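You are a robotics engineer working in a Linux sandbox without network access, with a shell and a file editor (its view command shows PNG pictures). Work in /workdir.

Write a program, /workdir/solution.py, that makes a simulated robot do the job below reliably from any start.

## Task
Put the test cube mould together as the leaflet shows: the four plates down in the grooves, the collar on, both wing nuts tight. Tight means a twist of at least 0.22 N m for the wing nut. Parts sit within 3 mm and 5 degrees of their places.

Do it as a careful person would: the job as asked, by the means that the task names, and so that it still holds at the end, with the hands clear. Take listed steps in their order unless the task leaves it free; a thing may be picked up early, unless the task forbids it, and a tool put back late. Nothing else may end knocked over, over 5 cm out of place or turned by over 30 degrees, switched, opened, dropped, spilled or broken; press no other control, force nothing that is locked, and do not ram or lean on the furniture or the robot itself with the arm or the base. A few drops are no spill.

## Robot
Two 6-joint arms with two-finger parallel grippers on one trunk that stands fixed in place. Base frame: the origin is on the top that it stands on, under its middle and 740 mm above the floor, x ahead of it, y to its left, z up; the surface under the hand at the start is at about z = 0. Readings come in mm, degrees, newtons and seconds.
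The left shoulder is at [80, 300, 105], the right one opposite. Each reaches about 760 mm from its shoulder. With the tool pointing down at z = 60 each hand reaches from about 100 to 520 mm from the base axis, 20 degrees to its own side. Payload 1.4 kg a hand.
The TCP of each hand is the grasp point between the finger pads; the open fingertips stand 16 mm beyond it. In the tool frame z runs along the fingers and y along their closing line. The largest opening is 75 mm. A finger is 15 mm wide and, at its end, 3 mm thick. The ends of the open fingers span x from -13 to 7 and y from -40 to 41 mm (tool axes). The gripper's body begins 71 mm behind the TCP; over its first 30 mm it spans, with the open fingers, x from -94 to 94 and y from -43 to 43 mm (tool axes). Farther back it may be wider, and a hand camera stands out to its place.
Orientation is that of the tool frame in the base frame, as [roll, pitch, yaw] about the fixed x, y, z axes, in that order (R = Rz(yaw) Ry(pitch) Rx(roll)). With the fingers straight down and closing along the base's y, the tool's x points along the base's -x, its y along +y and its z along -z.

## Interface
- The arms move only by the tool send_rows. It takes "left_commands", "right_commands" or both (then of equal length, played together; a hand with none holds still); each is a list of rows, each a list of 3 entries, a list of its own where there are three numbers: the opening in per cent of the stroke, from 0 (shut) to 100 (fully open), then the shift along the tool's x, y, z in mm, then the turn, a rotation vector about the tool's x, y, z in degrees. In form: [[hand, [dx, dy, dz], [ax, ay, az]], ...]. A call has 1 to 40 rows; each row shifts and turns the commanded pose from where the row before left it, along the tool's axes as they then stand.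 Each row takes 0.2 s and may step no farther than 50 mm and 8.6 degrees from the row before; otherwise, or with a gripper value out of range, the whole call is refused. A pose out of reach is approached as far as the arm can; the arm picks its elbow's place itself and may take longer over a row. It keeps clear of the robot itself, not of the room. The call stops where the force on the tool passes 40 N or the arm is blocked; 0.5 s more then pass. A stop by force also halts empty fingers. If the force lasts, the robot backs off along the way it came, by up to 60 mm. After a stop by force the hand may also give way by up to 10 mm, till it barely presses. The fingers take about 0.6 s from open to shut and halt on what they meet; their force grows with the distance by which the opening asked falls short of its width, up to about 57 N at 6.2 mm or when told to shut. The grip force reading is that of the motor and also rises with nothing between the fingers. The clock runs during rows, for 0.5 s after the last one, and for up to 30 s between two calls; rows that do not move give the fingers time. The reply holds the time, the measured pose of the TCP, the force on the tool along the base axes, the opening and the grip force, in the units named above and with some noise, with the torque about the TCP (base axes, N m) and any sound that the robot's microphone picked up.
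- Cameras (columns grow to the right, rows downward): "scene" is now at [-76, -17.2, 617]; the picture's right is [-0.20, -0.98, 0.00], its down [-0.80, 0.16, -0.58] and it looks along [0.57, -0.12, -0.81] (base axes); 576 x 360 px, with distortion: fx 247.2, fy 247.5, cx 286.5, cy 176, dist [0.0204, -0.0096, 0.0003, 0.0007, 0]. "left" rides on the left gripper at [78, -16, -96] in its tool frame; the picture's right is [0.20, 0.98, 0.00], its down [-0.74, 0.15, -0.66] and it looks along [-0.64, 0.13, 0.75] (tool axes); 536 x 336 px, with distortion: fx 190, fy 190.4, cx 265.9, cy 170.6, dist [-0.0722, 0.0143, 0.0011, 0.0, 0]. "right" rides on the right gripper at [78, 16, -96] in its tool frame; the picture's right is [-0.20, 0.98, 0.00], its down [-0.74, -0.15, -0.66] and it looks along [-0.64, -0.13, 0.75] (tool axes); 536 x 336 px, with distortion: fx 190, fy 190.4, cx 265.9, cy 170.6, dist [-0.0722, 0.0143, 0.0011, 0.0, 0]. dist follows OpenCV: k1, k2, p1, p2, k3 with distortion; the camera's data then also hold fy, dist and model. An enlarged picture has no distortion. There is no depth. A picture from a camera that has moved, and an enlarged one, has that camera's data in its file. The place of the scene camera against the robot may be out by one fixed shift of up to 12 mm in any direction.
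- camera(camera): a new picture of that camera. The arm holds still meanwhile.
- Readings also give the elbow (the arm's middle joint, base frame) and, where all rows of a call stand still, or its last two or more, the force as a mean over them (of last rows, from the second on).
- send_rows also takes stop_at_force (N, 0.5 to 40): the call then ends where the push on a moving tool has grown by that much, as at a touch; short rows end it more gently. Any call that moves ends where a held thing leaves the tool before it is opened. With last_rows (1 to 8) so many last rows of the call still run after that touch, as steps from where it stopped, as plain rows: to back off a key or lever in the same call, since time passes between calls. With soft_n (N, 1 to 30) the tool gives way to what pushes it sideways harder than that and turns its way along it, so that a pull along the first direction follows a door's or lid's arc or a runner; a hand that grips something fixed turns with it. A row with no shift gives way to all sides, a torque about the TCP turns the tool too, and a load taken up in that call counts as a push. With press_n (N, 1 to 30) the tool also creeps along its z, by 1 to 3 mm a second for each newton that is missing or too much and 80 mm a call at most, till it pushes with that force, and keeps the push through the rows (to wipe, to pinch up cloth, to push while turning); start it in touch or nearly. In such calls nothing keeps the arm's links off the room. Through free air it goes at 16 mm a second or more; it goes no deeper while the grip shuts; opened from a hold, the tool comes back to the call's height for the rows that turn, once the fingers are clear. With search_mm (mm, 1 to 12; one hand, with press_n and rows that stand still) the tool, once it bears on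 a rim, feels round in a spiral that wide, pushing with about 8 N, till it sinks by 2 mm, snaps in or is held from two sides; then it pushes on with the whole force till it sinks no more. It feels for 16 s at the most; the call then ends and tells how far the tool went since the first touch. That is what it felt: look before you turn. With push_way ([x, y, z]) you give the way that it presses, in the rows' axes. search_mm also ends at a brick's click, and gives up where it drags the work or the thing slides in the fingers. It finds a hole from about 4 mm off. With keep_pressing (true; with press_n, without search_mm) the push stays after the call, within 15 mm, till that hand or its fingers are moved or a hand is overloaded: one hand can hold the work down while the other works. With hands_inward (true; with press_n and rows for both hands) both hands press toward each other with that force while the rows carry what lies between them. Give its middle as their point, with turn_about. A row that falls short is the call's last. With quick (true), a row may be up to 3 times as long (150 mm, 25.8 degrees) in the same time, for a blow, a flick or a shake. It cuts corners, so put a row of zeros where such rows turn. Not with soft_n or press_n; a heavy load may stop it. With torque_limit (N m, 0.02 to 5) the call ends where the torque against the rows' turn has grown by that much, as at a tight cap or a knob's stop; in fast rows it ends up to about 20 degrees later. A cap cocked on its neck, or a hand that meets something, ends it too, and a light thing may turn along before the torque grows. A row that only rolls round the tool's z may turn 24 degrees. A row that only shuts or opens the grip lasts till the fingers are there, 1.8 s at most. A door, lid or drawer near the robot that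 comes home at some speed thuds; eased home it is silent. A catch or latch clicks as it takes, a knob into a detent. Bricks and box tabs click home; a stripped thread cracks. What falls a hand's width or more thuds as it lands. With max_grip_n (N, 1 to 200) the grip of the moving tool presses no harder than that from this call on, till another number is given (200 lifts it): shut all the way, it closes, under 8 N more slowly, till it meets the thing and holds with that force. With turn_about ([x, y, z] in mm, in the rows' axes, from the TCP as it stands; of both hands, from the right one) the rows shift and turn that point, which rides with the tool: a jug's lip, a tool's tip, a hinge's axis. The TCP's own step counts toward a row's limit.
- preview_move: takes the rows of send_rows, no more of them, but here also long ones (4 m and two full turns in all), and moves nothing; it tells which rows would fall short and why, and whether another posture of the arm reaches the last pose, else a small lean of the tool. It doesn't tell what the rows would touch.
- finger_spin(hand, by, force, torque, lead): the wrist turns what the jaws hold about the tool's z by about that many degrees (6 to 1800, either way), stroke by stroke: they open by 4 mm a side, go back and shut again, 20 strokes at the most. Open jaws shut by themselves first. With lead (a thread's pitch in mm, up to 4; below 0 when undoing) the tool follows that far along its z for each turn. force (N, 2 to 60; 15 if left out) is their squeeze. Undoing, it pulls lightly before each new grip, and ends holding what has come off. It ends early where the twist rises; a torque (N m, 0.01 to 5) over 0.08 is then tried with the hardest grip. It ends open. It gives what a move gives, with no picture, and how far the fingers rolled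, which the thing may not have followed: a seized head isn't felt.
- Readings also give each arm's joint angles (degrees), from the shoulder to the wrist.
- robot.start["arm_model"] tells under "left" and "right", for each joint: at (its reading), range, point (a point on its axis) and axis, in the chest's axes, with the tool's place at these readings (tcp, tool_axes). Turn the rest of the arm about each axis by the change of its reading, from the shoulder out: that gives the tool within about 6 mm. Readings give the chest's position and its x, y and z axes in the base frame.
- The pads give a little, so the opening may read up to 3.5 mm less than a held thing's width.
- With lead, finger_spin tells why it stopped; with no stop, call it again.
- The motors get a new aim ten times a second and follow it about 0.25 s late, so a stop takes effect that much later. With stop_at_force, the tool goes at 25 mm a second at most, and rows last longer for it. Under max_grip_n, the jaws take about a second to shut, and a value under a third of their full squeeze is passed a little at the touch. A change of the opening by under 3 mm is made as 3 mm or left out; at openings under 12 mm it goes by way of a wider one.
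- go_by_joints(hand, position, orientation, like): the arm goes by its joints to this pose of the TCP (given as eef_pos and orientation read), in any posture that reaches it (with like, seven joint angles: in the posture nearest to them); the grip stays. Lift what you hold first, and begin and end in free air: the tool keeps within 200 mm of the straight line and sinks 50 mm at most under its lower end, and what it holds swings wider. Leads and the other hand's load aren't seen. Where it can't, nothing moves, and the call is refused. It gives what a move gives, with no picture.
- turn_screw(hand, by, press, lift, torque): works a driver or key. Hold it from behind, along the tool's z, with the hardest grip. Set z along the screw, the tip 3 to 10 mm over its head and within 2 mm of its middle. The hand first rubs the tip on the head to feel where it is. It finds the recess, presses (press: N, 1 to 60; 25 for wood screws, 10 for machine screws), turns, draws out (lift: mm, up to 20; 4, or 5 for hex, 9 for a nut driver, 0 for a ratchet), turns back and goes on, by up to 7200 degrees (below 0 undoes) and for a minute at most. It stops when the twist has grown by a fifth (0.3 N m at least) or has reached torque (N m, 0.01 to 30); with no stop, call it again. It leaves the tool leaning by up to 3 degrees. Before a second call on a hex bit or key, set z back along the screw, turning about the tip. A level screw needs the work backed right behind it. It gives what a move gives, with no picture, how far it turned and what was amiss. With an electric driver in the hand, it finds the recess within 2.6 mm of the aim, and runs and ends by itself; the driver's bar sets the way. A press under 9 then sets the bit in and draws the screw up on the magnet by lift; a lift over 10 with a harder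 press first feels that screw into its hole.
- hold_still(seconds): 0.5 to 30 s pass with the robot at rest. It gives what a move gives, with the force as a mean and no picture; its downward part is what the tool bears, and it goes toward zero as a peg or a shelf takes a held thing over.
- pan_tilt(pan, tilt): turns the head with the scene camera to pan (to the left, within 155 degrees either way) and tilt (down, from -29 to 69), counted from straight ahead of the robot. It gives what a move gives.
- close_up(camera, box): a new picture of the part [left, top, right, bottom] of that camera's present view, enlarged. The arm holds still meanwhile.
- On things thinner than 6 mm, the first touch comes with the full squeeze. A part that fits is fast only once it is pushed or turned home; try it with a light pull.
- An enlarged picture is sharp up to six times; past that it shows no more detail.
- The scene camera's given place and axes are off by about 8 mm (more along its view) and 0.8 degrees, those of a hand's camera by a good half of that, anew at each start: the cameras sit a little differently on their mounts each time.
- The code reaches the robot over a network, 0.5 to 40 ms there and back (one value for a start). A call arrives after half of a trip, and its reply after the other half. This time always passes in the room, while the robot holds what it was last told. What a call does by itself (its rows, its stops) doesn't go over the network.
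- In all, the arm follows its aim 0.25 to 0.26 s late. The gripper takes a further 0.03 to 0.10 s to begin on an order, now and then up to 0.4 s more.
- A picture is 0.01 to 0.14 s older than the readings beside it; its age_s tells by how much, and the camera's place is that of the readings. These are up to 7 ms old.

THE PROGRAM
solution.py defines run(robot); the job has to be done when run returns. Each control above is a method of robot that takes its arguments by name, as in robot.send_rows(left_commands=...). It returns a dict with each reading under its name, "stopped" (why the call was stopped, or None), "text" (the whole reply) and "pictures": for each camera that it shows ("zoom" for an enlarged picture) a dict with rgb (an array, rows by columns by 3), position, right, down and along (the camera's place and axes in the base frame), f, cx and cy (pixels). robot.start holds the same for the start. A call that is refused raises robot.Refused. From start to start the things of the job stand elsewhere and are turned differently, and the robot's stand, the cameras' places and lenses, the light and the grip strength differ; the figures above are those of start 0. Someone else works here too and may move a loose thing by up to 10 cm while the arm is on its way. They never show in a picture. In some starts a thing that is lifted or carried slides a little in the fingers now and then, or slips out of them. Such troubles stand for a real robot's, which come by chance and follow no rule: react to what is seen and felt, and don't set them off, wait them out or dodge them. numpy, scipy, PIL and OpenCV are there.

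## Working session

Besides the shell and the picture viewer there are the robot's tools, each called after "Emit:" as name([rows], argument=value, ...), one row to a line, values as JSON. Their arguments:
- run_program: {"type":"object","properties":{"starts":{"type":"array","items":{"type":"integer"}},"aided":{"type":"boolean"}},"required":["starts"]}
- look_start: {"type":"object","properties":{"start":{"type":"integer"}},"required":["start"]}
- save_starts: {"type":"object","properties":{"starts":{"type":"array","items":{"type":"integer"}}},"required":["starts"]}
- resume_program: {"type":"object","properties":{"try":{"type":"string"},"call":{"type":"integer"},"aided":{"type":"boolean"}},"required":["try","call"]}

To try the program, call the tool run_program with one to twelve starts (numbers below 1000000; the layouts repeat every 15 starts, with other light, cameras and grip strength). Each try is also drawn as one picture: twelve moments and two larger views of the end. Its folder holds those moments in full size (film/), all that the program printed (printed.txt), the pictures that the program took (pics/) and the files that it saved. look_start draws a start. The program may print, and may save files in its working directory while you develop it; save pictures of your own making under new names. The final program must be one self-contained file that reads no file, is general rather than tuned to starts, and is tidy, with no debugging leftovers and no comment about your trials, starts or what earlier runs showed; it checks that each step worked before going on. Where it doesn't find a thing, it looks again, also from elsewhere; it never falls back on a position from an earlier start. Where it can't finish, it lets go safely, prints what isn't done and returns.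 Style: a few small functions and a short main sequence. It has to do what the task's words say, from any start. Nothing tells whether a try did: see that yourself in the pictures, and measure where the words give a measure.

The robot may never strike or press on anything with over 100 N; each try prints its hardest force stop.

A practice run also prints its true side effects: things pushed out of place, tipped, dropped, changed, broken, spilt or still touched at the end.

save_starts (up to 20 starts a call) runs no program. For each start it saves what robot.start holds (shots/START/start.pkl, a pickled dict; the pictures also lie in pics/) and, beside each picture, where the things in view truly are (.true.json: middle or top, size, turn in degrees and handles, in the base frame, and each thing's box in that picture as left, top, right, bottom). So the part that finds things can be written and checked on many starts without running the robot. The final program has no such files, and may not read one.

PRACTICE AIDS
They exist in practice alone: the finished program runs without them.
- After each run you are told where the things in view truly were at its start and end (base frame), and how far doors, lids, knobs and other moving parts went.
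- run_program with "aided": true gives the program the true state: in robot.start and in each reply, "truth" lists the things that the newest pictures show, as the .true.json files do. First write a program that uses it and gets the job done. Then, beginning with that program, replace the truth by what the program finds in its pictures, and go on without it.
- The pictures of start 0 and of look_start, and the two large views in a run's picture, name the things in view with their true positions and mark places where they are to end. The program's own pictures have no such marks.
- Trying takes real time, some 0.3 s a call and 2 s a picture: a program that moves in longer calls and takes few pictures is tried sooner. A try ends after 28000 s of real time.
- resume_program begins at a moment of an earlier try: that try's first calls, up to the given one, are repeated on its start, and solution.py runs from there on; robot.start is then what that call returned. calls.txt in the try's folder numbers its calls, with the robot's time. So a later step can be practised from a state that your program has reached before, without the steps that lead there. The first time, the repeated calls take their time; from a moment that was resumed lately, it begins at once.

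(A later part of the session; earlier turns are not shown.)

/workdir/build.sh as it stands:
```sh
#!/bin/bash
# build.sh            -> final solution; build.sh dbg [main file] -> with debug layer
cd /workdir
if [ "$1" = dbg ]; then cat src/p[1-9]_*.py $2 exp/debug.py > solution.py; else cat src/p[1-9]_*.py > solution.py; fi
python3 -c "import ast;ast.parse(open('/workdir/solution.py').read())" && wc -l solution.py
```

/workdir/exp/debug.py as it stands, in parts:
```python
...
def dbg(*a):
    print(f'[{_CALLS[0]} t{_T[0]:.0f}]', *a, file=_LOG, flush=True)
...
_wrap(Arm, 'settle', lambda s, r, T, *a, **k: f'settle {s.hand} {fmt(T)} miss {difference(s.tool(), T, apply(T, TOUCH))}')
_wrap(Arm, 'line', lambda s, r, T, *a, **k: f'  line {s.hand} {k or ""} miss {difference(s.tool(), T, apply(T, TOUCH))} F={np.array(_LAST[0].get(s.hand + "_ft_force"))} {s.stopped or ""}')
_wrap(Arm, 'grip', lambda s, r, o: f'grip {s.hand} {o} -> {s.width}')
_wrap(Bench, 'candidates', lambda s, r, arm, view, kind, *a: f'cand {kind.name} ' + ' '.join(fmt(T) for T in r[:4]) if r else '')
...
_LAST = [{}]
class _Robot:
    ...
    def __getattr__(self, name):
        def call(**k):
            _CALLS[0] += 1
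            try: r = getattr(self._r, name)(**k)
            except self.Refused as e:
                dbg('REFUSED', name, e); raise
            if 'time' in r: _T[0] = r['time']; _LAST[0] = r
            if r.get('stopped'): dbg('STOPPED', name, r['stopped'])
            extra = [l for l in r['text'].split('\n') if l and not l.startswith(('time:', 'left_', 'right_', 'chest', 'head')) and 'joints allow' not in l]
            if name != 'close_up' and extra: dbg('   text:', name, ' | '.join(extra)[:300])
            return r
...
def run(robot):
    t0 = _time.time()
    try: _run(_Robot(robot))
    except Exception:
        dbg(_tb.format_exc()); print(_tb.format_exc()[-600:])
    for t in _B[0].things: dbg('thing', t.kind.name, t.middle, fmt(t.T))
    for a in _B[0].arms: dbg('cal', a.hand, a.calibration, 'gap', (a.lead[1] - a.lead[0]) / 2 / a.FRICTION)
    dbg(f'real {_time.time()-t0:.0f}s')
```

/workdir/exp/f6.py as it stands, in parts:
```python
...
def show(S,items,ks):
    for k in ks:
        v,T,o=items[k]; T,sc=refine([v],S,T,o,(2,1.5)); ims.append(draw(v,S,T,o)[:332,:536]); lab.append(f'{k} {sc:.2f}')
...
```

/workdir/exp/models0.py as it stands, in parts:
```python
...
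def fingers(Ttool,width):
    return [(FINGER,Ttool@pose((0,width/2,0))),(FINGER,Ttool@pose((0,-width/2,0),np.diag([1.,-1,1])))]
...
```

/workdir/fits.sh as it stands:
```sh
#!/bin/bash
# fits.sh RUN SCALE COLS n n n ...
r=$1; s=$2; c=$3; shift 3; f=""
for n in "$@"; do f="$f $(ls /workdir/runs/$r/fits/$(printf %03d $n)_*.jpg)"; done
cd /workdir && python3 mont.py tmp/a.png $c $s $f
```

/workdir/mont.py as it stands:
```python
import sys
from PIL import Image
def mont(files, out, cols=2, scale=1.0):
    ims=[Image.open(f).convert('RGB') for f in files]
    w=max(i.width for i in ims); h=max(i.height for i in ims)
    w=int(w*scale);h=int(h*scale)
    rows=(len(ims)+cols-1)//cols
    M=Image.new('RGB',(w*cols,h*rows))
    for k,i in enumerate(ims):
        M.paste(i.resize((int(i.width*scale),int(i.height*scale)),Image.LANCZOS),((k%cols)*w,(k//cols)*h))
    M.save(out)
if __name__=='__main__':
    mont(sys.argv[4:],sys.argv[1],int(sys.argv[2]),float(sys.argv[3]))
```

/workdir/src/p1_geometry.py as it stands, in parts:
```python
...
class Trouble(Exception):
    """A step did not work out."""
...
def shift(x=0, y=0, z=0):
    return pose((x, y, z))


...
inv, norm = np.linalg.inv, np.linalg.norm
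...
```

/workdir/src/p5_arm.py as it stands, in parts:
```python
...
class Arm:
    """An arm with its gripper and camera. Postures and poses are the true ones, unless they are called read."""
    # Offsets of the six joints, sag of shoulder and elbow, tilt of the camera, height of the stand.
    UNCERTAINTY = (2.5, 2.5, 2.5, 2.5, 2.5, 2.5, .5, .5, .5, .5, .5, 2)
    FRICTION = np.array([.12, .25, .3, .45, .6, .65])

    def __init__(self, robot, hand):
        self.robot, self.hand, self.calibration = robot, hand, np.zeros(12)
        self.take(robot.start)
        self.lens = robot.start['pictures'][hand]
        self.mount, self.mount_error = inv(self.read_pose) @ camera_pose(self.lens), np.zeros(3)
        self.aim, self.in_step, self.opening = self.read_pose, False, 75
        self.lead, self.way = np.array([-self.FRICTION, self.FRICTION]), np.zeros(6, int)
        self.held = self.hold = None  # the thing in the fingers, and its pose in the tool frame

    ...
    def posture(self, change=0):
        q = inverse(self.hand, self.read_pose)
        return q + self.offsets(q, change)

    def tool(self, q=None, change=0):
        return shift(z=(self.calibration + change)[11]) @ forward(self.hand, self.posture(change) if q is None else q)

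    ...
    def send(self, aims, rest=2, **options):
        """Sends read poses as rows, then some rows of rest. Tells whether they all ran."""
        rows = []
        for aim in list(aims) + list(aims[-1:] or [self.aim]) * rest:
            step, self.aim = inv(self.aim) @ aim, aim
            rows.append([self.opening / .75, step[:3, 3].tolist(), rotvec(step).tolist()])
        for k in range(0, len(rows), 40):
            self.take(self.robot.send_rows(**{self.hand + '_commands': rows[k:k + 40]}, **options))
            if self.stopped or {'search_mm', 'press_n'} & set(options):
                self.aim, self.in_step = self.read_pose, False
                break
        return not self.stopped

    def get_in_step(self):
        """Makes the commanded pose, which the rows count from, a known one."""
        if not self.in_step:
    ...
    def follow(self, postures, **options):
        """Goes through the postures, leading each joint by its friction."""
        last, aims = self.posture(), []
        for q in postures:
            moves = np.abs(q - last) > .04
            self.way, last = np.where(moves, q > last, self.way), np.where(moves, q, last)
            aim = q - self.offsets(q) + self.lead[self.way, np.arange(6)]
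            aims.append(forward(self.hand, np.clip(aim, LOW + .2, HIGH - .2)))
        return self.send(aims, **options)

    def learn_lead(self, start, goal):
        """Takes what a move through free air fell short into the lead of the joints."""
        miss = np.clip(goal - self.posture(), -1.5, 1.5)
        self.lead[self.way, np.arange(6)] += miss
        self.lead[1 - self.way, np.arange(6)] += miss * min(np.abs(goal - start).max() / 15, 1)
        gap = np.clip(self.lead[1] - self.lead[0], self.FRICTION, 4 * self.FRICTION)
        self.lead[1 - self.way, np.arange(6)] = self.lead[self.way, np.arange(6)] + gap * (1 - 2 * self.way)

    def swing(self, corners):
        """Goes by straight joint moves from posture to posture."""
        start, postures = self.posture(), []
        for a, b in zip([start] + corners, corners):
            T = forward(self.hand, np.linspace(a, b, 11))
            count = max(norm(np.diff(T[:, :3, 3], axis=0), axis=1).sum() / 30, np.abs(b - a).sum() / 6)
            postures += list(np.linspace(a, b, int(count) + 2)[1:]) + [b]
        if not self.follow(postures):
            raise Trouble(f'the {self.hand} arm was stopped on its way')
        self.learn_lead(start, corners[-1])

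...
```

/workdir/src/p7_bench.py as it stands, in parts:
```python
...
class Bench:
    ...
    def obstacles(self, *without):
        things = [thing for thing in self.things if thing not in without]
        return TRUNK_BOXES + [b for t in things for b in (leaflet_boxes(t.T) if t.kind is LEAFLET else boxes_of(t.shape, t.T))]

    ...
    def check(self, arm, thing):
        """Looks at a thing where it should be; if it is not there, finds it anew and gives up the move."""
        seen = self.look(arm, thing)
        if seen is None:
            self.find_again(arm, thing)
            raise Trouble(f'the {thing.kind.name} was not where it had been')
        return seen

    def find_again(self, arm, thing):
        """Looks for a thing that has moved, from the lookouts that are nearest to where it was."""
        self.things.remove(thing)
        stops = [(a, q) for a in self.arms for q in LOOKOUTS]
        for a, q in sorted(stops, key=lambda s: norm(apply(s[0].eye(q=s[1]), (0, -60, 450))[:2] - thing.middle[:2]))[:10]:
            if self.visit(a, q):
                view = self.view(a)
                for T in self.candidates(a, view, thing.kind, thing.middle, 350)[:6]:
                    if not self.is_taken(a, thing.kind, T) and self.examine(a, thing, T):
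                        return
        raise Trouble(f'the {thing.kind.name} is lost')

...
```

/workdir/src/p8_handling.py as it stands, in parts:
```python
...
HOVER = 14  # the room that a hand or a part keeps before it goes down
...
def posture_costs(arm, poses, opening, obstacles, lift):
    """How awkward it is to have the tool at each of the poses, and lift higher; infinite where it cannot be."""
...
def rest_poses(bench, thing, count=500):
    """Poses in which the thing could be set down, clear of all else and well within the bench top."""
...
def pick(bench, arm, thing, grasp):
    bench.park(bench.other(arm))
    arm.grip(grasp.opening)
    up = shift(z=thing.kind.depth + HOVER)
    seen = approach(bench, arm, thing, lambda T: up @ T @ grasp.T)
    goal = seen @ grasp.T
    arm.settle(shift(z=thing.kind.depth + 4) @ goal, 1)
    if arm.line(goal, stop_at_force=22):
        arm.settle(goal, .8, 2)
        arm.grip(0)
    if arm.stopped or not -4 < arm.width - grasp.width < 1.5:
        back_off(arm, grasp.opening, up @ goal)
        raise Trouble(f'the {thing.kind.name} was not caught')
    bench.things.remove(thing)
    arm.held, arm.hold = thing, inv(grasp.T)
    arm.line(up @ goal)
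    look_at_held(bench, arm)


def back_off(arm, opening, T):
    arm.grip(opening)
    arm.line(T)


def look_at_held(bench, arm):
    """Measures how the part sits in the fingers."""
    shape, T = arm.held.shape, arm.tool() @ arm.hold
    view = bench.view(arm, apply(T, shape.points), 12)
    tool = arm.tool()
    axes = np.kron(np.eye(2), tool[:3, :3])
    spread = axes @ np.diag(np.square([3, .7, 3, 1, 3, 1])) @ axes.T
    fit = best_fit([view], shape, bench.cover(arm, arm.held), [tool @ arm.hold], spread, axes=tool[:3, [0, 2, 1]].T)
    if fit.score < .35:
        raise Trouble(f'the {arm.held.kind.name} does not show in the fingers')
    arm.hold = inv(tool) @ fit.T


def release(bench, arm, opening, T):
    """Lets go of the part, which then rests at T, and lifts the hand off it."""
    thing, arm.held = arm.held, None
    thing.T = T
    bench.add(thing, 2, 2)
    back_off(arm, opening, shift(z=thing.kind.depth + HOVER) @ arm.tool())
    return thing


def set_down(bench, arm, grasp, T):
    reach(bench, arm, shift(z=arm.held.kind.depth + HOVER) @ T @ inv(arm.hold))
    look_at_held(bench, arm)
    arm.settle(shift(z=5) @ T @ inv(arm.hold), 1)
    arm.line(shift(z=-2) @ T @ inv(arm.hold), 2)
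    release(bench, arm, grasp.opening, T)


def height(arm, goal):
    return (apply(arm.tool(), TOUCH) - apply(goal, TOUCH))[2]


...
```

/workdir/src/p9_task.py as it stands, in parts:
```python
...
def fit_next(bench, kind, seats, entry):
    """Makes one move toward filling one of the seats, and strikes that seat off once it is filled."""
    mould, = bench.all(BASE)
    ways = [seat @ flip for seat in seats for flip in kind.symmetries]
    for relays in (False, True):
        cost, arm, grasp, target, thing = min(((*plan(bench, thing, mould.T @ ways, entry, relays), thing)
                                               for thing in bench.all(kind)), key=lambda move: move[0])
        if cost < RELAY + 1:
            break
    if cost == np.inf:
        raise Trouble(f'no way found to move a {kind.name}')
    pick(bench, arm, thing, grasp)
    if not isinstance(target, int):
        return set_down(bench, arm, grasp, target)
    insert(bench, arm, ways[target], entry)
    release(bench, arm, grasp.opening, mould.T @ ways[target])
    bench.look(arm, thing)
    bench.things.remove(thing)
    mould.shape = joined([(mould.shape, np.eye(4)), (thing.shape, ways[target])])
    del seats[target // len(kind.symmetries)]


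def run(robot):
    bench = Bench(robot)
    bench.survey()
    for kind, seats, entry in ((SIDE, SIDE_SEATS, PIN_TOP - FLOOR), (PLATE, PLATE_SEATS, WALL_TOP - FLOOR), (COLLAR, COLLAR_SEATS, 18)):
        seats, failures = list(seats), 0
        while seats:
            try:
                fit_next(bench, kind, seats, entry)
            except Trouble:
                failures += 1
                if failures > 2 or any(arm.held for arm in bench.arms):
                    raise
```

```bash
cd /workdir && cat > exp/sub.py <<'EOF'
def sub(f,a,b,n=1):
    f='/workdir/'+f if '/' in f else __import__('glob').glob(f'/workdir/src/{f}_*.py')[0]
    s=open(f).read(); assert s.count(a)>=1,(f,a); assert n==0 or s.count(a)==n,(f,a,s.count(a)); open(f,'w').write(s.replace(a,b))
def cut(f,a,b,new):
    "replace from a up to (not including) b"
    f='/workdir/'+f if '/' in f else __import__('glob').glob(f'/workdir/src/{f}_*.py')[0]
    s=open(f).read(); i=s.index(a); j=s.index(b,i+1) if b else len(s); open(f,'w').write(s[:i]+new+s[j:])
EOF
python3 - <<'EOF'
exec(open('/workdir/exp/sub.py').read())
sub('p5','FRICTION = np.array([.12, .25, .3, .45, .6, .65])','FRICTION = np.array([.05, .2, .05, .3, .4, .5])  # how far each joint trails its aim')
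sub('p5','self.lead, self.way = np.array([-self.FRICTION, self.FRICTION]), np.zeros(6, int)','self.bias, self.friction, self.way = np.zeros(6), self.FRICTION.copy(), np.zeros(6)')
sub('p5','np.where(moves, q > last, self.way)','np.where(moves, np.sign(q - last), self.way)')
sub('p5','self.lead[self.way, np.arange(6)]\n            aims','self.bias + self.way * self.friction\n            aims')
sub('p5','moves = np.abs(q - last) > .04','moves = np.abs(q - last) > .03 + .25 * self.FRICTION')
cut('p5','        miss = np.clip(goal - self.posture(), -1.5, 1.5)','    def swing','''        miss = np.clip(goal - self.posture(), -2, 2)
        self.bias += miss * np.where(np.abs(miss) > .5, .8, .5)
        if np.abs(goal - start).max() < 5:
            self.friction = np.clip(self.friction + .2 * miss.clip(-.4, .4) * self.way, 0, 1)

''')
sub('exp/debug.py',"(a.lead[1] - a.lead[0]) / 2 / a.FRICTION","a.friction * 10")
sub('exp/debug.py',"-> {s.width}'","-> {s.width} force {_LAST[0].get(s.hand + \"_gripper_force\")}'")
sub('exp/debug.py',"{s.stopped or \"\"}')","w={s.width} {s.stopped or \"\"}')")
sub('p8','''    """Measures how the part sits in the fingers."""
''','''    """Measures how the part sits in the fingers."""
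    if arm.width < 2:
        thing, arm.held = arm.held, None
        thing.T = arm.tool() @ arm.hold
        bench.find_again(arm, thing)
        raise Trouble(f'the {thing.kind.name} slipped out of the fingers')
''')
sub('p7','''            self.find_again(arm, thing)
''','''            self.things.remove(thing)
            self.find_again(arm, thing)
''')
sub('p7','''        self.things.remove(thing)
        stops''','''        stops''')
EOF
./build.sh dbg
cat > show.sh <<'EOF'
#!/bin/bash
# show.sh RUN FROMCALL TOCALL [grep -v pattern]
awk -v a=$2 -v b=$3 '{n=substr($1,2)+0} /^\[/ && n>=a && n<=b' /workdir/runs/$1/dbg.txt | grep -Ev " cand | thing |${4:-zzzz}" | sed -E 's/ sig=\[[^]]*\]//; s/ [0-9.]+s$//; s/  +/ /g; s/\[ /[/g; s/ \]/]/g' | cut -c1-170
EOF
chmod +x show.sh
```

```text
1322 solution.py
```

Emit:
run_program(starts=[0])

```text
start 0: the program ran to its end; ended at 86 s after 50 calls; force stops 0; side effects: none; picture: runs/011_start0/film.png
truly, at the start (base frame, mm): mould base middle [312.0, 25.0, 44.0], turned 99.0 degrees; grooved side middle [115.0, 43.0, 25.0], turned -85.0 degrees; grooved side middle [363.0, 349.0, 25.0], turned 5.0 degrees; cross plate middle [235.0, -224.0, 29.0], turned -90.0 degrees; cross plate middle [235.0, -268.0, 29.0], turned -90.0 degrees; cross plate middle [235.0, -312.0, 29.0], turned -90.0 degrees; cross plate middle [235.0, -356.0, 29.0], turned -90.0 degrees; filling collar middle [456.0, -260.0, 10.0], turned 87.0 degrees; wing nut middle [122.0, 212.0, 8.0], turned -79.0 degrees; wing nut middle [501.0, 101.0, 8.0], turned -107.0 degrees; leaflet middle [673.0, 77.0, 133.0], turned -87.0 degrees
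truly, at the end (base frame, mm): mould base middle [312.0, 25.0, 44.0], turned 99.0 degrees; grooved side middle [159.0, 7.0, 25.0], turned -86.0 degrees; grooved side middle [363.0, 349.0, 25.0], turned 5.0 degrees; cross plate middle [235.0, -224.0, 29.0], turned -90.0 degrees; cross plate middle [235.0, -268.0, 29.0], turned -90.0 degrees; cross plate middle [235.0, -312.0, 29.0], turned -90.0 degrees; cross plate middle [235.0, -356.0, 29.0], turned -90.0 degrees; filling collar middle [456.0, -260.0, 10.0], turned 87.0 degrees; wing nut middle [122.0, 212.0, 8.0], turned -79.0 degrees; wing nut middle [501.0, 101.0, 8.0], turned -107.0 degrees
^^^^^^^^^^^^^^^^^^^^^^^^^^^^^^^^^^^^^^^^^^^^^^^^^^^
  File "solution.py", line 1108, in approach
    bench.travel(arm, above)
    ~~~~~~~~~~~~^^^^^^^^^^^^
  File "solution.py", line 911, in travel
    arm.swing(route(arm, goal, lambda q: clearance(arm.hand, q, tool_balls, obstacles)))
    ~~~~~~~~~^^^^^^^^^^^^^^^^^^^^^^^^^^^^^^^^^^^^^^^^^^^^^^^^^^^^^^^^^^^^^^^^^^^^^^^^^^^
  File "solution.py", line 1268, in g
    r = f(self, *a, **k)
  File "solution.py", line 661, in swing
    raise Trouble(f'the {self.hand} arm was stopped on its way')
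<run_path>.Trouble: the left arm was stopped on its way
```

```bash
cd /workdir && ./show.sh 011_start0 52 125 'swing|plan'
```

```text
(no output)
```

```bash
cd /workdir && ./show.sh 011_start0 25 125
```

```text
[25 t40] fit#10 collar sc=0.75 su=16 (461.4,-273.2,6.6|0.5,-0.5,-92.6) d=[-1.2 -25.9 6.6 -0.6 -0.4 0.2]
[26 t40] fit#11 rack sc=0.69 su=5 (245.1,-288.4,0.0|0.0,0.2,92.1) d=[1.7 20.7 0. -0.2 0. 5.1]
[27 t40] fit#12 leaflet sc=0.20 su=1 (680.9,49.4,-1.1|-0.1,-0.1,-79.3) d=[-10.3 -4.9 -1.1 -0.1 0.1 1.7]
[28 t46] swing left n=1 to [-35. -15. 85. 80. 57. 103.] miss [-0.2 0.3 -0.1 0.2 -0.1 -1.1]
[29 t49] swing right n=1 to [35. -15. 85. 80. 57. 103.] miss [0.1 0.2 -0. 1.4 -0.8 -0.2]
[31 t49] fit#13 base sc=0.80 su=4 (314.0,25.4,2.0|-0.0,0.2,101.0) d=[4.5 -9. 2. -0.2 -0.2 0.]
[32 t49] fit#14 side sc=0.74 su=4 (349.3,364.1,-2.4|-0.2,-0.2,-171.8) d=[-3.5 14.6 -2.4 0.2 0.2 2.2]
[33 t49] fit#15 leaflet sc=0.84 su=1 (673.2,105.8,0.7|0.1,0.1,-83.8) d=[-6. 9.3 0.6 0.1 -0.1 -2.8]
[33 t49] plan side at [118.5 42.7 25.1] relays=False: cost 0.0 left grasp 6 -> 0
[33 t49] plan side at [350.5 362.8 25.] relays=False: cost 0.0 left grasp 6 -> 0
[34 t55] swing right n=1 to [-35. -15. 85. 80. 57. 103.] miss [0.1 -0.4 0.2 -1.5 1.7 0.4]
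[35 t57] grip left 31 -> 30.9 force 0.0
[37 t68] swing left n=1 to [77.8 8. 94.6 77.3 89.9 -4.3] miss [-0.3 -0.2 0.1 0.1 -0.1 0.]
[38 t68] fit#16 side sc=0.63 su=3 (119.9,39.6,1.2|-1.5,0.5,97.8) d=[0.8 -3. 1.2 -0.2 -1.6 -0.1]
[39 t71] swing left n=1 to [77.9 8.7 105.3 66. 89.9 -4.3] miss [-0.3 0.1 -0.1 0.2 -0.2 -0.2]
[40 t71] fit#17 side sc=0.53 su=0 (118.2,42.6,-0.0|-0.0,-0.0,97.8) d=[0.2 -0.7 -0. 0.1 -0.1 0.]
[41 t72] line left {'stop_at_force': 25} miss [-0.3 0.8 -1.3 0.3 -0.1 0.] F=[0.8 -3.7 1.] w=30.9 
[42 t74] line left miss [0.4 -1. 0.1 -0.3 0.1 0.2] F=[0.7 -3.3 -0.4] w=30.9 
[43 t75] line left miss [-0.3 -0.7 0.3 -0.1 -0. -0.1] F=[1.2 -2.1 -0.5] w=30.9 
[43 t75] settle left (118.3,41.5,71.0|-180.0,0.1,97.8) miss [-0.3 -0.7 0.3 -0.1 -0. -0.1]
[44 t77] line left {'stop_at_force': 22} miss [-0.6 0. 1.5 0.1 -0. 0.] F=[-0.3 0.5 1.9] w=30.9 
[45 t78] line left miss [-0.4 0.4 0.7 0.1 -0. 0.] F=[0. 0. 1.4] w=30.9 
[46 t79] line left miss [0.4 0.4 0.4 0.1 -0. 0.] F=[-0.6 -0.7 0.6] w=30.9 
[46 t79] settle left (118.3,41.5,42.0|-180.0,0.1,97.8) miss [0.4 0.4 0.4 0.1 -0. 0.]
[47 t81] grip left 0 -> 8.8 force 57.1
[48 t83] line left miss [0.5 -5.5 -3.1 -1.1 -0.2 -0.1] F=[0.2 1.5 -7.7] w=8.8 
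[49 t83] fit#18 side sc=0.49 su=0 (118.7,37.3,35.1|0.5,1.3,97.5) d=[-0. 0.6 -0.7 -0.1 0.3 -0.3]
[49 t83] held moved [0.6 0.1 0.6 0.3 -0.1 0.3] w 8.8
[50 t86] TROUBLE the left arm was stopped on its way
[50 t86] Traceback (most recent call last):
[50 t86] cal left [-4.1 -0.4 1.5 2.5 -1.6 -1.1 -0.1 0. 0.3 -0.3 0. 0.4] gap [0. 1.3 0.8 3. 3.3 4.7]
[50 t86] cal right [2.2 0.1 -0.8 -3.4 0.1 -3.1 -0. -0. -0.1 -0. -0.1 -0.3] gap [0.6 1.7 0.9 2.6 3.9 4.9]
[50 t86] real
```

```bash
cd /workdir && grep -a 'STOPPED\|text:' runs/011_start0/dbg.txt runs/009_start0/dbg.txt | cut -c1-400; sed -i 's/| thing |/|\\] thing |/' show.sh; ls runs/011_start0/film; python3 mont.py tmp/a.png 2 0.7 $(ls runs/011_start0/film/* | tail -2)
```

```text
runs/011_start0/dbg.txt:[50 t86] STOPPED send_rows stopped in row 9 (left hand): the held thing left the tool; the commanded pose is now the measured one
runs/011_start0/dbg.txt:[50 t86]    text: send_rows stopped in row 9 (left hand): the held thing left the tool; the commanded pose is now the measured one
runs/009_start0/dbg.txt:[64 t137] STOPPED send_rows stopped in row 8 (left hand): the held thing left the tool; the commanded pose is now the measured one
runs/009_start0/dbg.txt:[64 t137]    text: send_rows stopped in row 8 (left hand): the held thing left the tool; the commanded pose is now the measured one
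00_0s.png
01_10s.png
02_21s.png
03_33s.png
04_40s.png
05_46s.png
06_51s.png
07_57s.png
08_65s.png
09_77s.png
10_83s.png
11_86s.png
```

View /workdir/tmp/a.png

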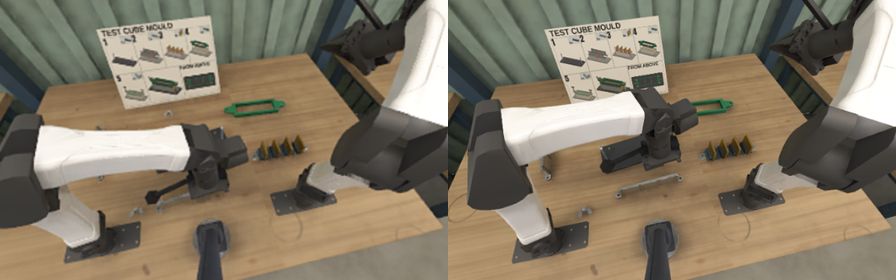

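```bash
cd /workdir && python3 - <<'EOF'
exec(open('/workdir/exp/sub.py').read())
cut('p8','    if arm.width < 2:\n','    shape, T = arm.held','')
sub('p5','''                self.aim, self.in_step = self.read_pose, False
                break
        return not self.stopped
''','''                self.aim, self.in_step = self.read_pose, False
                break
        if self.held and self.width < 2:
            raise Trouble(f'the {self.held.kind.name} slipped out of the fingers')
        return not self.stopped
''')
sub('p8','''def height(arm, goal):''','''def recover(bench):
    """Frees the hands after a move that went wrong: finds a part that was lost, or sets down one that is held."""
    for arm in bench.arms:
        thing = arm.held
        if thing and arm.width < 2:
            thing.T, arm.held = arm.tool() @ arm.hold, None
            bench.find_again(arm, thing)
        elif thing:
            rests = rest_poses(bench, thing)
            costs = posture_costs(arm, rests @ inv(arm.hold), round(arm.opening), bench.obstacles(), thing.kind.depth + HOVER)
            costs += norm(rests[:, :2, 3] - arm.tool()[:2, 3], axis=1) / 100
            set_down(bench, arm, rests[costs.argmin()])


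def height(arm, goal):''')
sub('p8','def set_down(bench, arm, grasp, T):','def set_down(bench, arm, T):')
sub('p8','release(bench, arm, grasp.opening, T)','release(bench, arm, T)')
sub('p8','def release(bench, arm, opening, T):','def release(bench, arm, T):')
sub('p8','back_off(arm, opening, shift(z=thing.kind.depth + HOVER) @ arm.tool())','back_off(arm, arm.grasp.opening, shift(z=thing.kind.depth + HOVER) @ arm.tool())')
sub('p8','round(arm.opening)','arm.grasp.opening')
sub('p8','arm.held, arm.hold = thing, inv(grasp.T)','arm.held, arm.grasp, arm.hold = thing, grasp, inv(grasp.T)')
sub('p5','self.held = self.hold = None  # the thing in the fingers, and its pose in the tool frame','self.held = self.grasp = self.hold = None  # the thing in the fingers, how it was taken, and its pose in the tool frame')
sub('p9','set_down(bench, arm, grasp, target)','set_down(bench, arm, target)')
sub('p9','release(bench, arm, grasp.opening, ','release(bench, arm, ')
sub('p9','''                if failures > 2 or any(arm.held for arm in bench.arms):
                    raise
''','''                if failures > 3:
                    raise
                recover(bench)
''')
sub('exp/debug.py',"print(_tb.format_exc()[-600:])","print(_tb.format_exc().split('\\n')[-2])")
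sub('exp/debug.py',"and 'joints allow' not in l]","and 'joints allow' not in l and l != r.get('stopped')]")
EOF
./build.sh dbg
```

```text
1334 solution.py
```

Emit:
run_program(starts=[0,4])

```text
start 0: the program ran to its end; ended at 144 s after 77 calls; force stops 0; side effects: none; picture: runs/012_start0/film.png
truly, at the start (base frame, mm): mould base middle [312.0, 25.0, 44.0], turned 99.0 degrees; grooved side middle [115.0, 43.0, 25.0], turned -85.0 degrees; grooved side middle [363.0, 349.0, 25.0], turned 5.0 degrees; cross plate middle [235.0, -224.0, 29.0], turned -90.0 degrees; cross plate middle [235.0, -268.0, 29.0], turned -90.0 degrees; cross plate middle [235.0, -312.0, 29.0], turned -90.0 degrees; cross plate middle [235.0, -356.0, 29.0], turned -90.0 degrees; filling collar middle [456.0, -260.0, 10.0], turned 87.0 degrees; wing nut middle [122.0, 212.0, 8.0], turned -79.0 degrees; wing nut middle [501.0, 101.0, 8.0], turned -107.0 degrees; leaflet middle [673.0, 77.0, 133.0], turned -87.0 degrees
truly, at the end (base frame, mm): mould base middle [310.0, 25.0, 44.0], turned 100.0 degrees; grooved side middle [328.0, 297.0, 25.0], turned -5.0 degrees; grooved side middle [363.0, 349.0, 25.0], turned 5.0 degrees; cross plate middle [235.0, -224.0, 29.0], turned -90.0 degrees; cross plate middle [235.0, -268.0, 29.0], turned -90.0 degrees; cross plate middle [235.0, -312.0, 29.0], turned -90.0 degrees; cross plate middle [235.0, -356.0, 29.0], turned -90.0 degrees; filling collar middle [456.0, -260.0, 10.0], turned 87.0 degrees; wing nut middle [122.0, 212.0, 8.0], turned -79.0 degrees; wing nut middle [501.0, 101.0, 8.0], turned -107.0 degrees; leaflet middle [673.0, 77.0, 133.0], turned -87.0 degrees
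<run_path>.Trouble: the left arm cannot reach that far

start 4: the program ran to its end; ended at 142 s after 77 calls; force stops 0; side effects: none; picture: runs/012_start4/film.png
truly, at the start (base frame, mm): mould base middle [214.0, 20.0, 44.0], turned -86.0 degrees; grooved side middle [365.0, 277.0, 25.0], turned -1.0 degrees; grooved side middle [216.0, 352.0, 25.0], turned -93.0 degrees; cross plate middle [235.0, -224.0, 29.0], turned -90.0 degrees; cross plate middle [235.0, -268.0, 29.0], turned -90.0 degrees; cross plate middle [235.0, -312.0, 29.0], turned -90.0 degrees; cross plate middle [235.0, -356.0, 29.0], turned -90.0 degrees; filling collar middle [439.0, -203.0, 10.0], turned -73.0 degrees; wing nut middle [413.0, 43.0, 8.0], turned -116.0 degrees; wing nut middle [353.0, 200.0, 8.0], turned 118.0 degrees; leaflet middle [664.0, 71.0, 133.0], turned -92.0 degrees
truly, at the end (base frame, mm): mould base middle [214.0, 19.0, 44.0], turned -86.0 degrees; grooved side middle [247.0, 12.0, 42.0], turned -88.0 degrees; grooved side middle [216.0, 352.0, 25.0], turned -93.0 degrees; cross plate middle [235.0, -224.0, 29.0], turned -90.0 degrees; cross plate middle [235.0, -268.0, 29.0], turned -90.0 degrees; cross plate middle [235.0, -312.0, 29.0], turned -90.0 degrees; cross plate middle [235.0, -356.0, 29.0], turned -90.0 degrees; filling collar middle [439.0, -203.0, 10.0], turned -73.0 degrees; wing nut middle [413.0, 43.0, 8.0], turned -116.0 degrees; wing nut middle [353.0, 200.0, 8.0], turned 118.0 degrees
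Refused: row 12 steps farther than a row can; nothing moved
```

```bash
cd /workdir && ./show.sh 012_start0 46 125 'plan'; echo; ./show.sh 012_start4 50 125 'plan|swing|settle'
```

```text
[46 t76] fit#19 side sc=0.52 su=0 (118.0,43.4,-0.1|0.2,0.0,97.7) d=[0.4 0.1 -0.1 0. -0. 0.]
[47 t77] line left {'stop_at_force': 25} miss [0.3 -0.7 0.1 -0. -0.1 -0.2] F=[0. -0.2 2.5] w=30.9 
[47 t77] settle left (118.2,41.9,71.0|-179.9,0.0,97.7) miss [0.3 -0.7 0.1 -0. -0.1 -0.2]
[48 t79] line left {'stop_at_force': 22} miss [1. 0.1 0.3 -0.1 -0.2 0.1] F=[-0.5 0.4 1.9] w=30.9 
[49 t81] line left miss [0.3 -0.2 -0.4 0.1 -0.1 -0.1] F=[-0.1 4. -0.4] w=30.9 
[49 t81] settle left (118.2,41.9,42.0|-179.9,0.0,97.7) miss [0.3 -0.2 -0.4 0.1 -0.1 -0.1]
[50 t82] grip left 0 -> 8.8 force 56.9
[51 t84] line left miss [1.4 -4.4 -4.1 -1. -0.2 0.1] F=[-0.3 1. -9.4] w=8.8 
[52 t84] fit#20 side sc=0.49 su=0 (119.4,38.8,35.3|0.7,0.6,97.6) d=[0.1 0.5 0.6 0.4 0.4 -0.2]
[52 t84] held moved [0.4 0.2 -0.6 0.4 0.4 0.2] w 8.8
[53 t92] swing left n=2 to [46. 34.3 59.1 86.1 90.1 -31.9] miss [-0.1 -0.1 0.7 -1.4 -0.5 0.1]
[54 t92] fit#21 base sc=0.66 su=1 (311.2,37.3,0.0|-0.2,0.1,-78.3) d=[-1.5 -0. -0. 0.1 0.2 -0.2]
[55 t94] swing left n=1 to [46. 33.1 72.3 74. 90.1 -31.9] miss [0. 0.4 -0. -0.3 -0.5 -0.1]
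[56 t94] fit#22 base sc=0.40 su=1 (313.1,37.7,1.7|0.1,-0.1,-78.2) d=[0.5 0.2 1.6 -0. -0.1 -0.1]
[58 t106] swing left n=1 to [-35. -15. 85. 80. 57. 103.] miss [0. -0.3 0.5 3.6 4.1 -0.6]
[59 t110] swing right n=1 to [35. -15. 85. 80. 57. 103.] miss [0.4 -0. 0.2 0.4 -1.2 -0.3]
[61 t110] fit#23 base sc=0.79 su=14 (311.5,36.7,0.4|0.1,0.0,-77.2) d=[10.9 -42.9 0.4 0. -0.1 -2.2]
[61 t110] TROUBLE the base was not where it had been
[63 t122] swing left n=1 to [-1.6 7.3 107. 65.3 90.4 -3.2] miss [-0. 0.2 -0.4 -1.6 -1.5 0.8]
[64 t122] fit#24 side sc=0.53 su=0 (327.6,305.5,38.9|1.2,2.4,179.2) d=[-0.1 0.1 0.1 0.3 -0.6 0.1]
[64 t122] held moved [0.1 0.1 -0.1 -0.3 -0.6 -0.1] w 8.8
[65 t124] line left {'stop_at_force': 25} miss [3.5 -1.1 -0. -0.6 -0.7 0.] F=[-0.2 0.1 -3.1] w=8.8 
[66 t126] line left miss [1.8 0. -0.3 0.1 -0.3 -0.3] F=[1.1 0.7 -5.] w=8.8 
[67 t127] line left miss [0.7 0.9 0.1 0.1 -0.1 0.2] F=[2.6 -0.3 -5.5] w=8.8 
[68 t128] line left miss [-0. -0. 0. 0.1 0.1 0.] F=[2.2 0.1 -6.9] w=8.8 
[68 t128] settle left (319.5,310.8,46.4|179.9,-0.1,178.4) miss [-0. -0. 0. 0.1 0.1 0.]
[69 t130] line left miss [-1.2 0. 0.7 0. 0.1 0.2] F=[0.9 -0.9 -2.8] w=8.8 
[70 t132] grip left 31 -> 30.8 force 0.1
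[71 t134] line left miss [-5.1 0.7 1.6 -0. 1. 0.1] F=[0.7 -0.7 -1.] w=30.8 
[72 t138] swing right n=1 to [-35. -15. 85. 80. 57. 103.] miss [-0.4 0. -0.1 -0.7 1.2 -0.]
[73 t139] grip left 31 -> 30.8 force 0.0
[74 t142] swing left n=1 to [-11.9 15. 86.2 78.8 90.1 -3.6] miss [-0.1 -0.7 0.2 1.1 0.2 -0.2]
[75 t142] fit#25 side sc=0.49 su=2 (347.4,366.7,-0.2|-0.1,-0.0,-171.5) d=[-0.5 2.6 -0.1 -0. -0. 0.2]
[76 t144] swing left n=1 to [-12.3 15.6 96.9 67.5 90.1 -3.9] miss [0.1 0.1 0. 0.3 0.1 0.1]
[77 t144] fit#26 side sc=0.52 su=0 (347.2,365.8,-0.2|-0.2,-0.0,8.4) d=[-0. -0.2 -0.1 -0.1 -0. -0.]
[77 t144] TROUBLE the left arm cannot reach that far
[77 t144] Traceback (most recent call last):
[77 t144] cal left [-4.2 -0.3 1.4 2.6 -1.6 -1. -0.1 -0. 0.3 -0.4 0.1 0.1] gap [0.3 1. 1.5 3.3 3.5 4.3]
[77 t144] cal right [2.3 0.4 -0.9 -3.5 0.1 -3.1 -0. -0. -0. 0. -0.1 -0.3] gap [0.5 1.8 0.5 2.5 3.8 4.6]
[77 t144] real

[51 t82] fit#19 base sc=0.80 su=1 (213.8,21.0,0.8|-0.3,-0.4,-84.2) d=[-1.1 -0.6 0.7 -0.3 0.1 -0.1]
[53 t84] fit#20 base sc=0.65 su=1 (214.6,21.6,0.9|-0.2,-0.3,-84.3) d=[-0.1 -0.2 0.8 -0.1 0. -0.1]
[54 t84] fit#21 side sc=0.66 su=0 (243.9,24.2,36.3|0.0,0.1,96.0) d=[-0.1 0. 0.5 0.1 0.1 -0.1]
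[54 t84] held moved [-0. -0.1 -0.5 0.1 0.1 0.1] w 8.8
[55 t85] line left {'stop_at_force': 25} miss [0.9 0.1 0.1 0.1 -0. 0.1] F=[-0.3 0.5 -4.8] w=8.8 
[56 t85] fit#22 side sc=0.67 su=0 (244.4,25.3,27.2|0.1,0.2,95.9) d=[-0. 0. 0.1 -0.1 0. -0.]
[56 t85] held moved [0. -0. -0.1 0. -0.1 0.] w 8.8
[57 t85] fit#23 base sc=0.60 su=0 (215.2,21.7,0.4|-0.1,-0.3,-84.3) d=[0.4 -0.1 0.3 -0.1 -0. -0.1]
[58 t87] line left miss [0.1 0.2 -0.2 0.2 -0. 0.1] F=[-1.8 4.3 -2.8] w=8.8 
[59 t88] line left miss [0.3 1.6 -0.1 0.1 -0.3 0.] F=[-2.1 4.1 -7.2] w=8.8 
[60 t89] line left miss [-0.1 0.4 0.3 -0.2 -0.1 -0.1] F=[-2.9 3.6 -6.8] w=8.8 
[61 t90] line left miss [-0.4 0.2 0.3 -0.2 -0.1 -0.1] F=[-2.2 4.6 -7.] w=8.8 
[62 t91] line left miss [-0.4 0.2 0.3 -0.2 -0.1 -0.1] F=[-2.1 5.3 -6.7] w=8.8 
[63 t93] line left miss [0.5 0.5 5.2 -0.1 -0.1 0.] F=[0.8 -6.2 16.5] w=8.8 
[64 t109] STOPPED send_rows stopped in row 5 (left hand): it sank and bears again, or is held from two sides; the commanded pose is now the measured one
[64 t109] text: send_rows the left tool went since the first touch: [7.9, -23.2, -5.9]
[65 t112] line left {'stop_at_force': 25} miss [4. -4. 11. -0.8 -1.1 -1.3] F=[-0.5 -5.7 21.2] w=8.8 
[66 t113] grip left 31 -> 30.8 force 0.0
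[67 t116] line left miss [0.5 1.8 2.9 0.5 0.2 0.3] F=[-0.4 -0.1 -2.2] w=30.8 
[68 t116] fit#24 side sc=0.52 su=5 (250.1,26.9,6.3|0.1,0.2,-85.3) d=[5.7 1.9 0.3 0.1 0. -1.1]
[69 t117] grip left 31 -> 30.8 force 0.1
[73 t128] fit#25 side sc=0.73 su=7 (210.3,354.5,-0.3|-0.3,0.1,-92.3) d=[4. -5.5 -0.3 0.1 0.2 0.7]
[76 t141] fit#26 side sc=0.67 su=2 (210.7,354.7,0.8|0.1,0.0,87.0) d=[0.6 1.2 0.7 -0. 0.2 0.2]
[77 t141] REFUSED send_rows row 12 steps farther than a row can; nothing moved
[77 t141] Traceback (most recent call last):
[77 t141] cal left [-0.6 -0.5 0.3 1. -0.1 -1.6 0.2 -0.1 -0.1 -0.4 0. 0.2] gap [0.3 2.8 2.3 3.7 2.6 4.7]
[77 t141] cal right [-0.5 -0.6 0.6 0.5 1.3 -2.7 -0. 0. 0. 0. -0.1 -0.1] gap [0.6 2.2 1.2 3.3 4.1 5.5]
[77 t141] real
```

```bash
cd /workdir && ./fits.sh 012_start4 0.7 2 19 22 23 24
```

```text
(no output)
```

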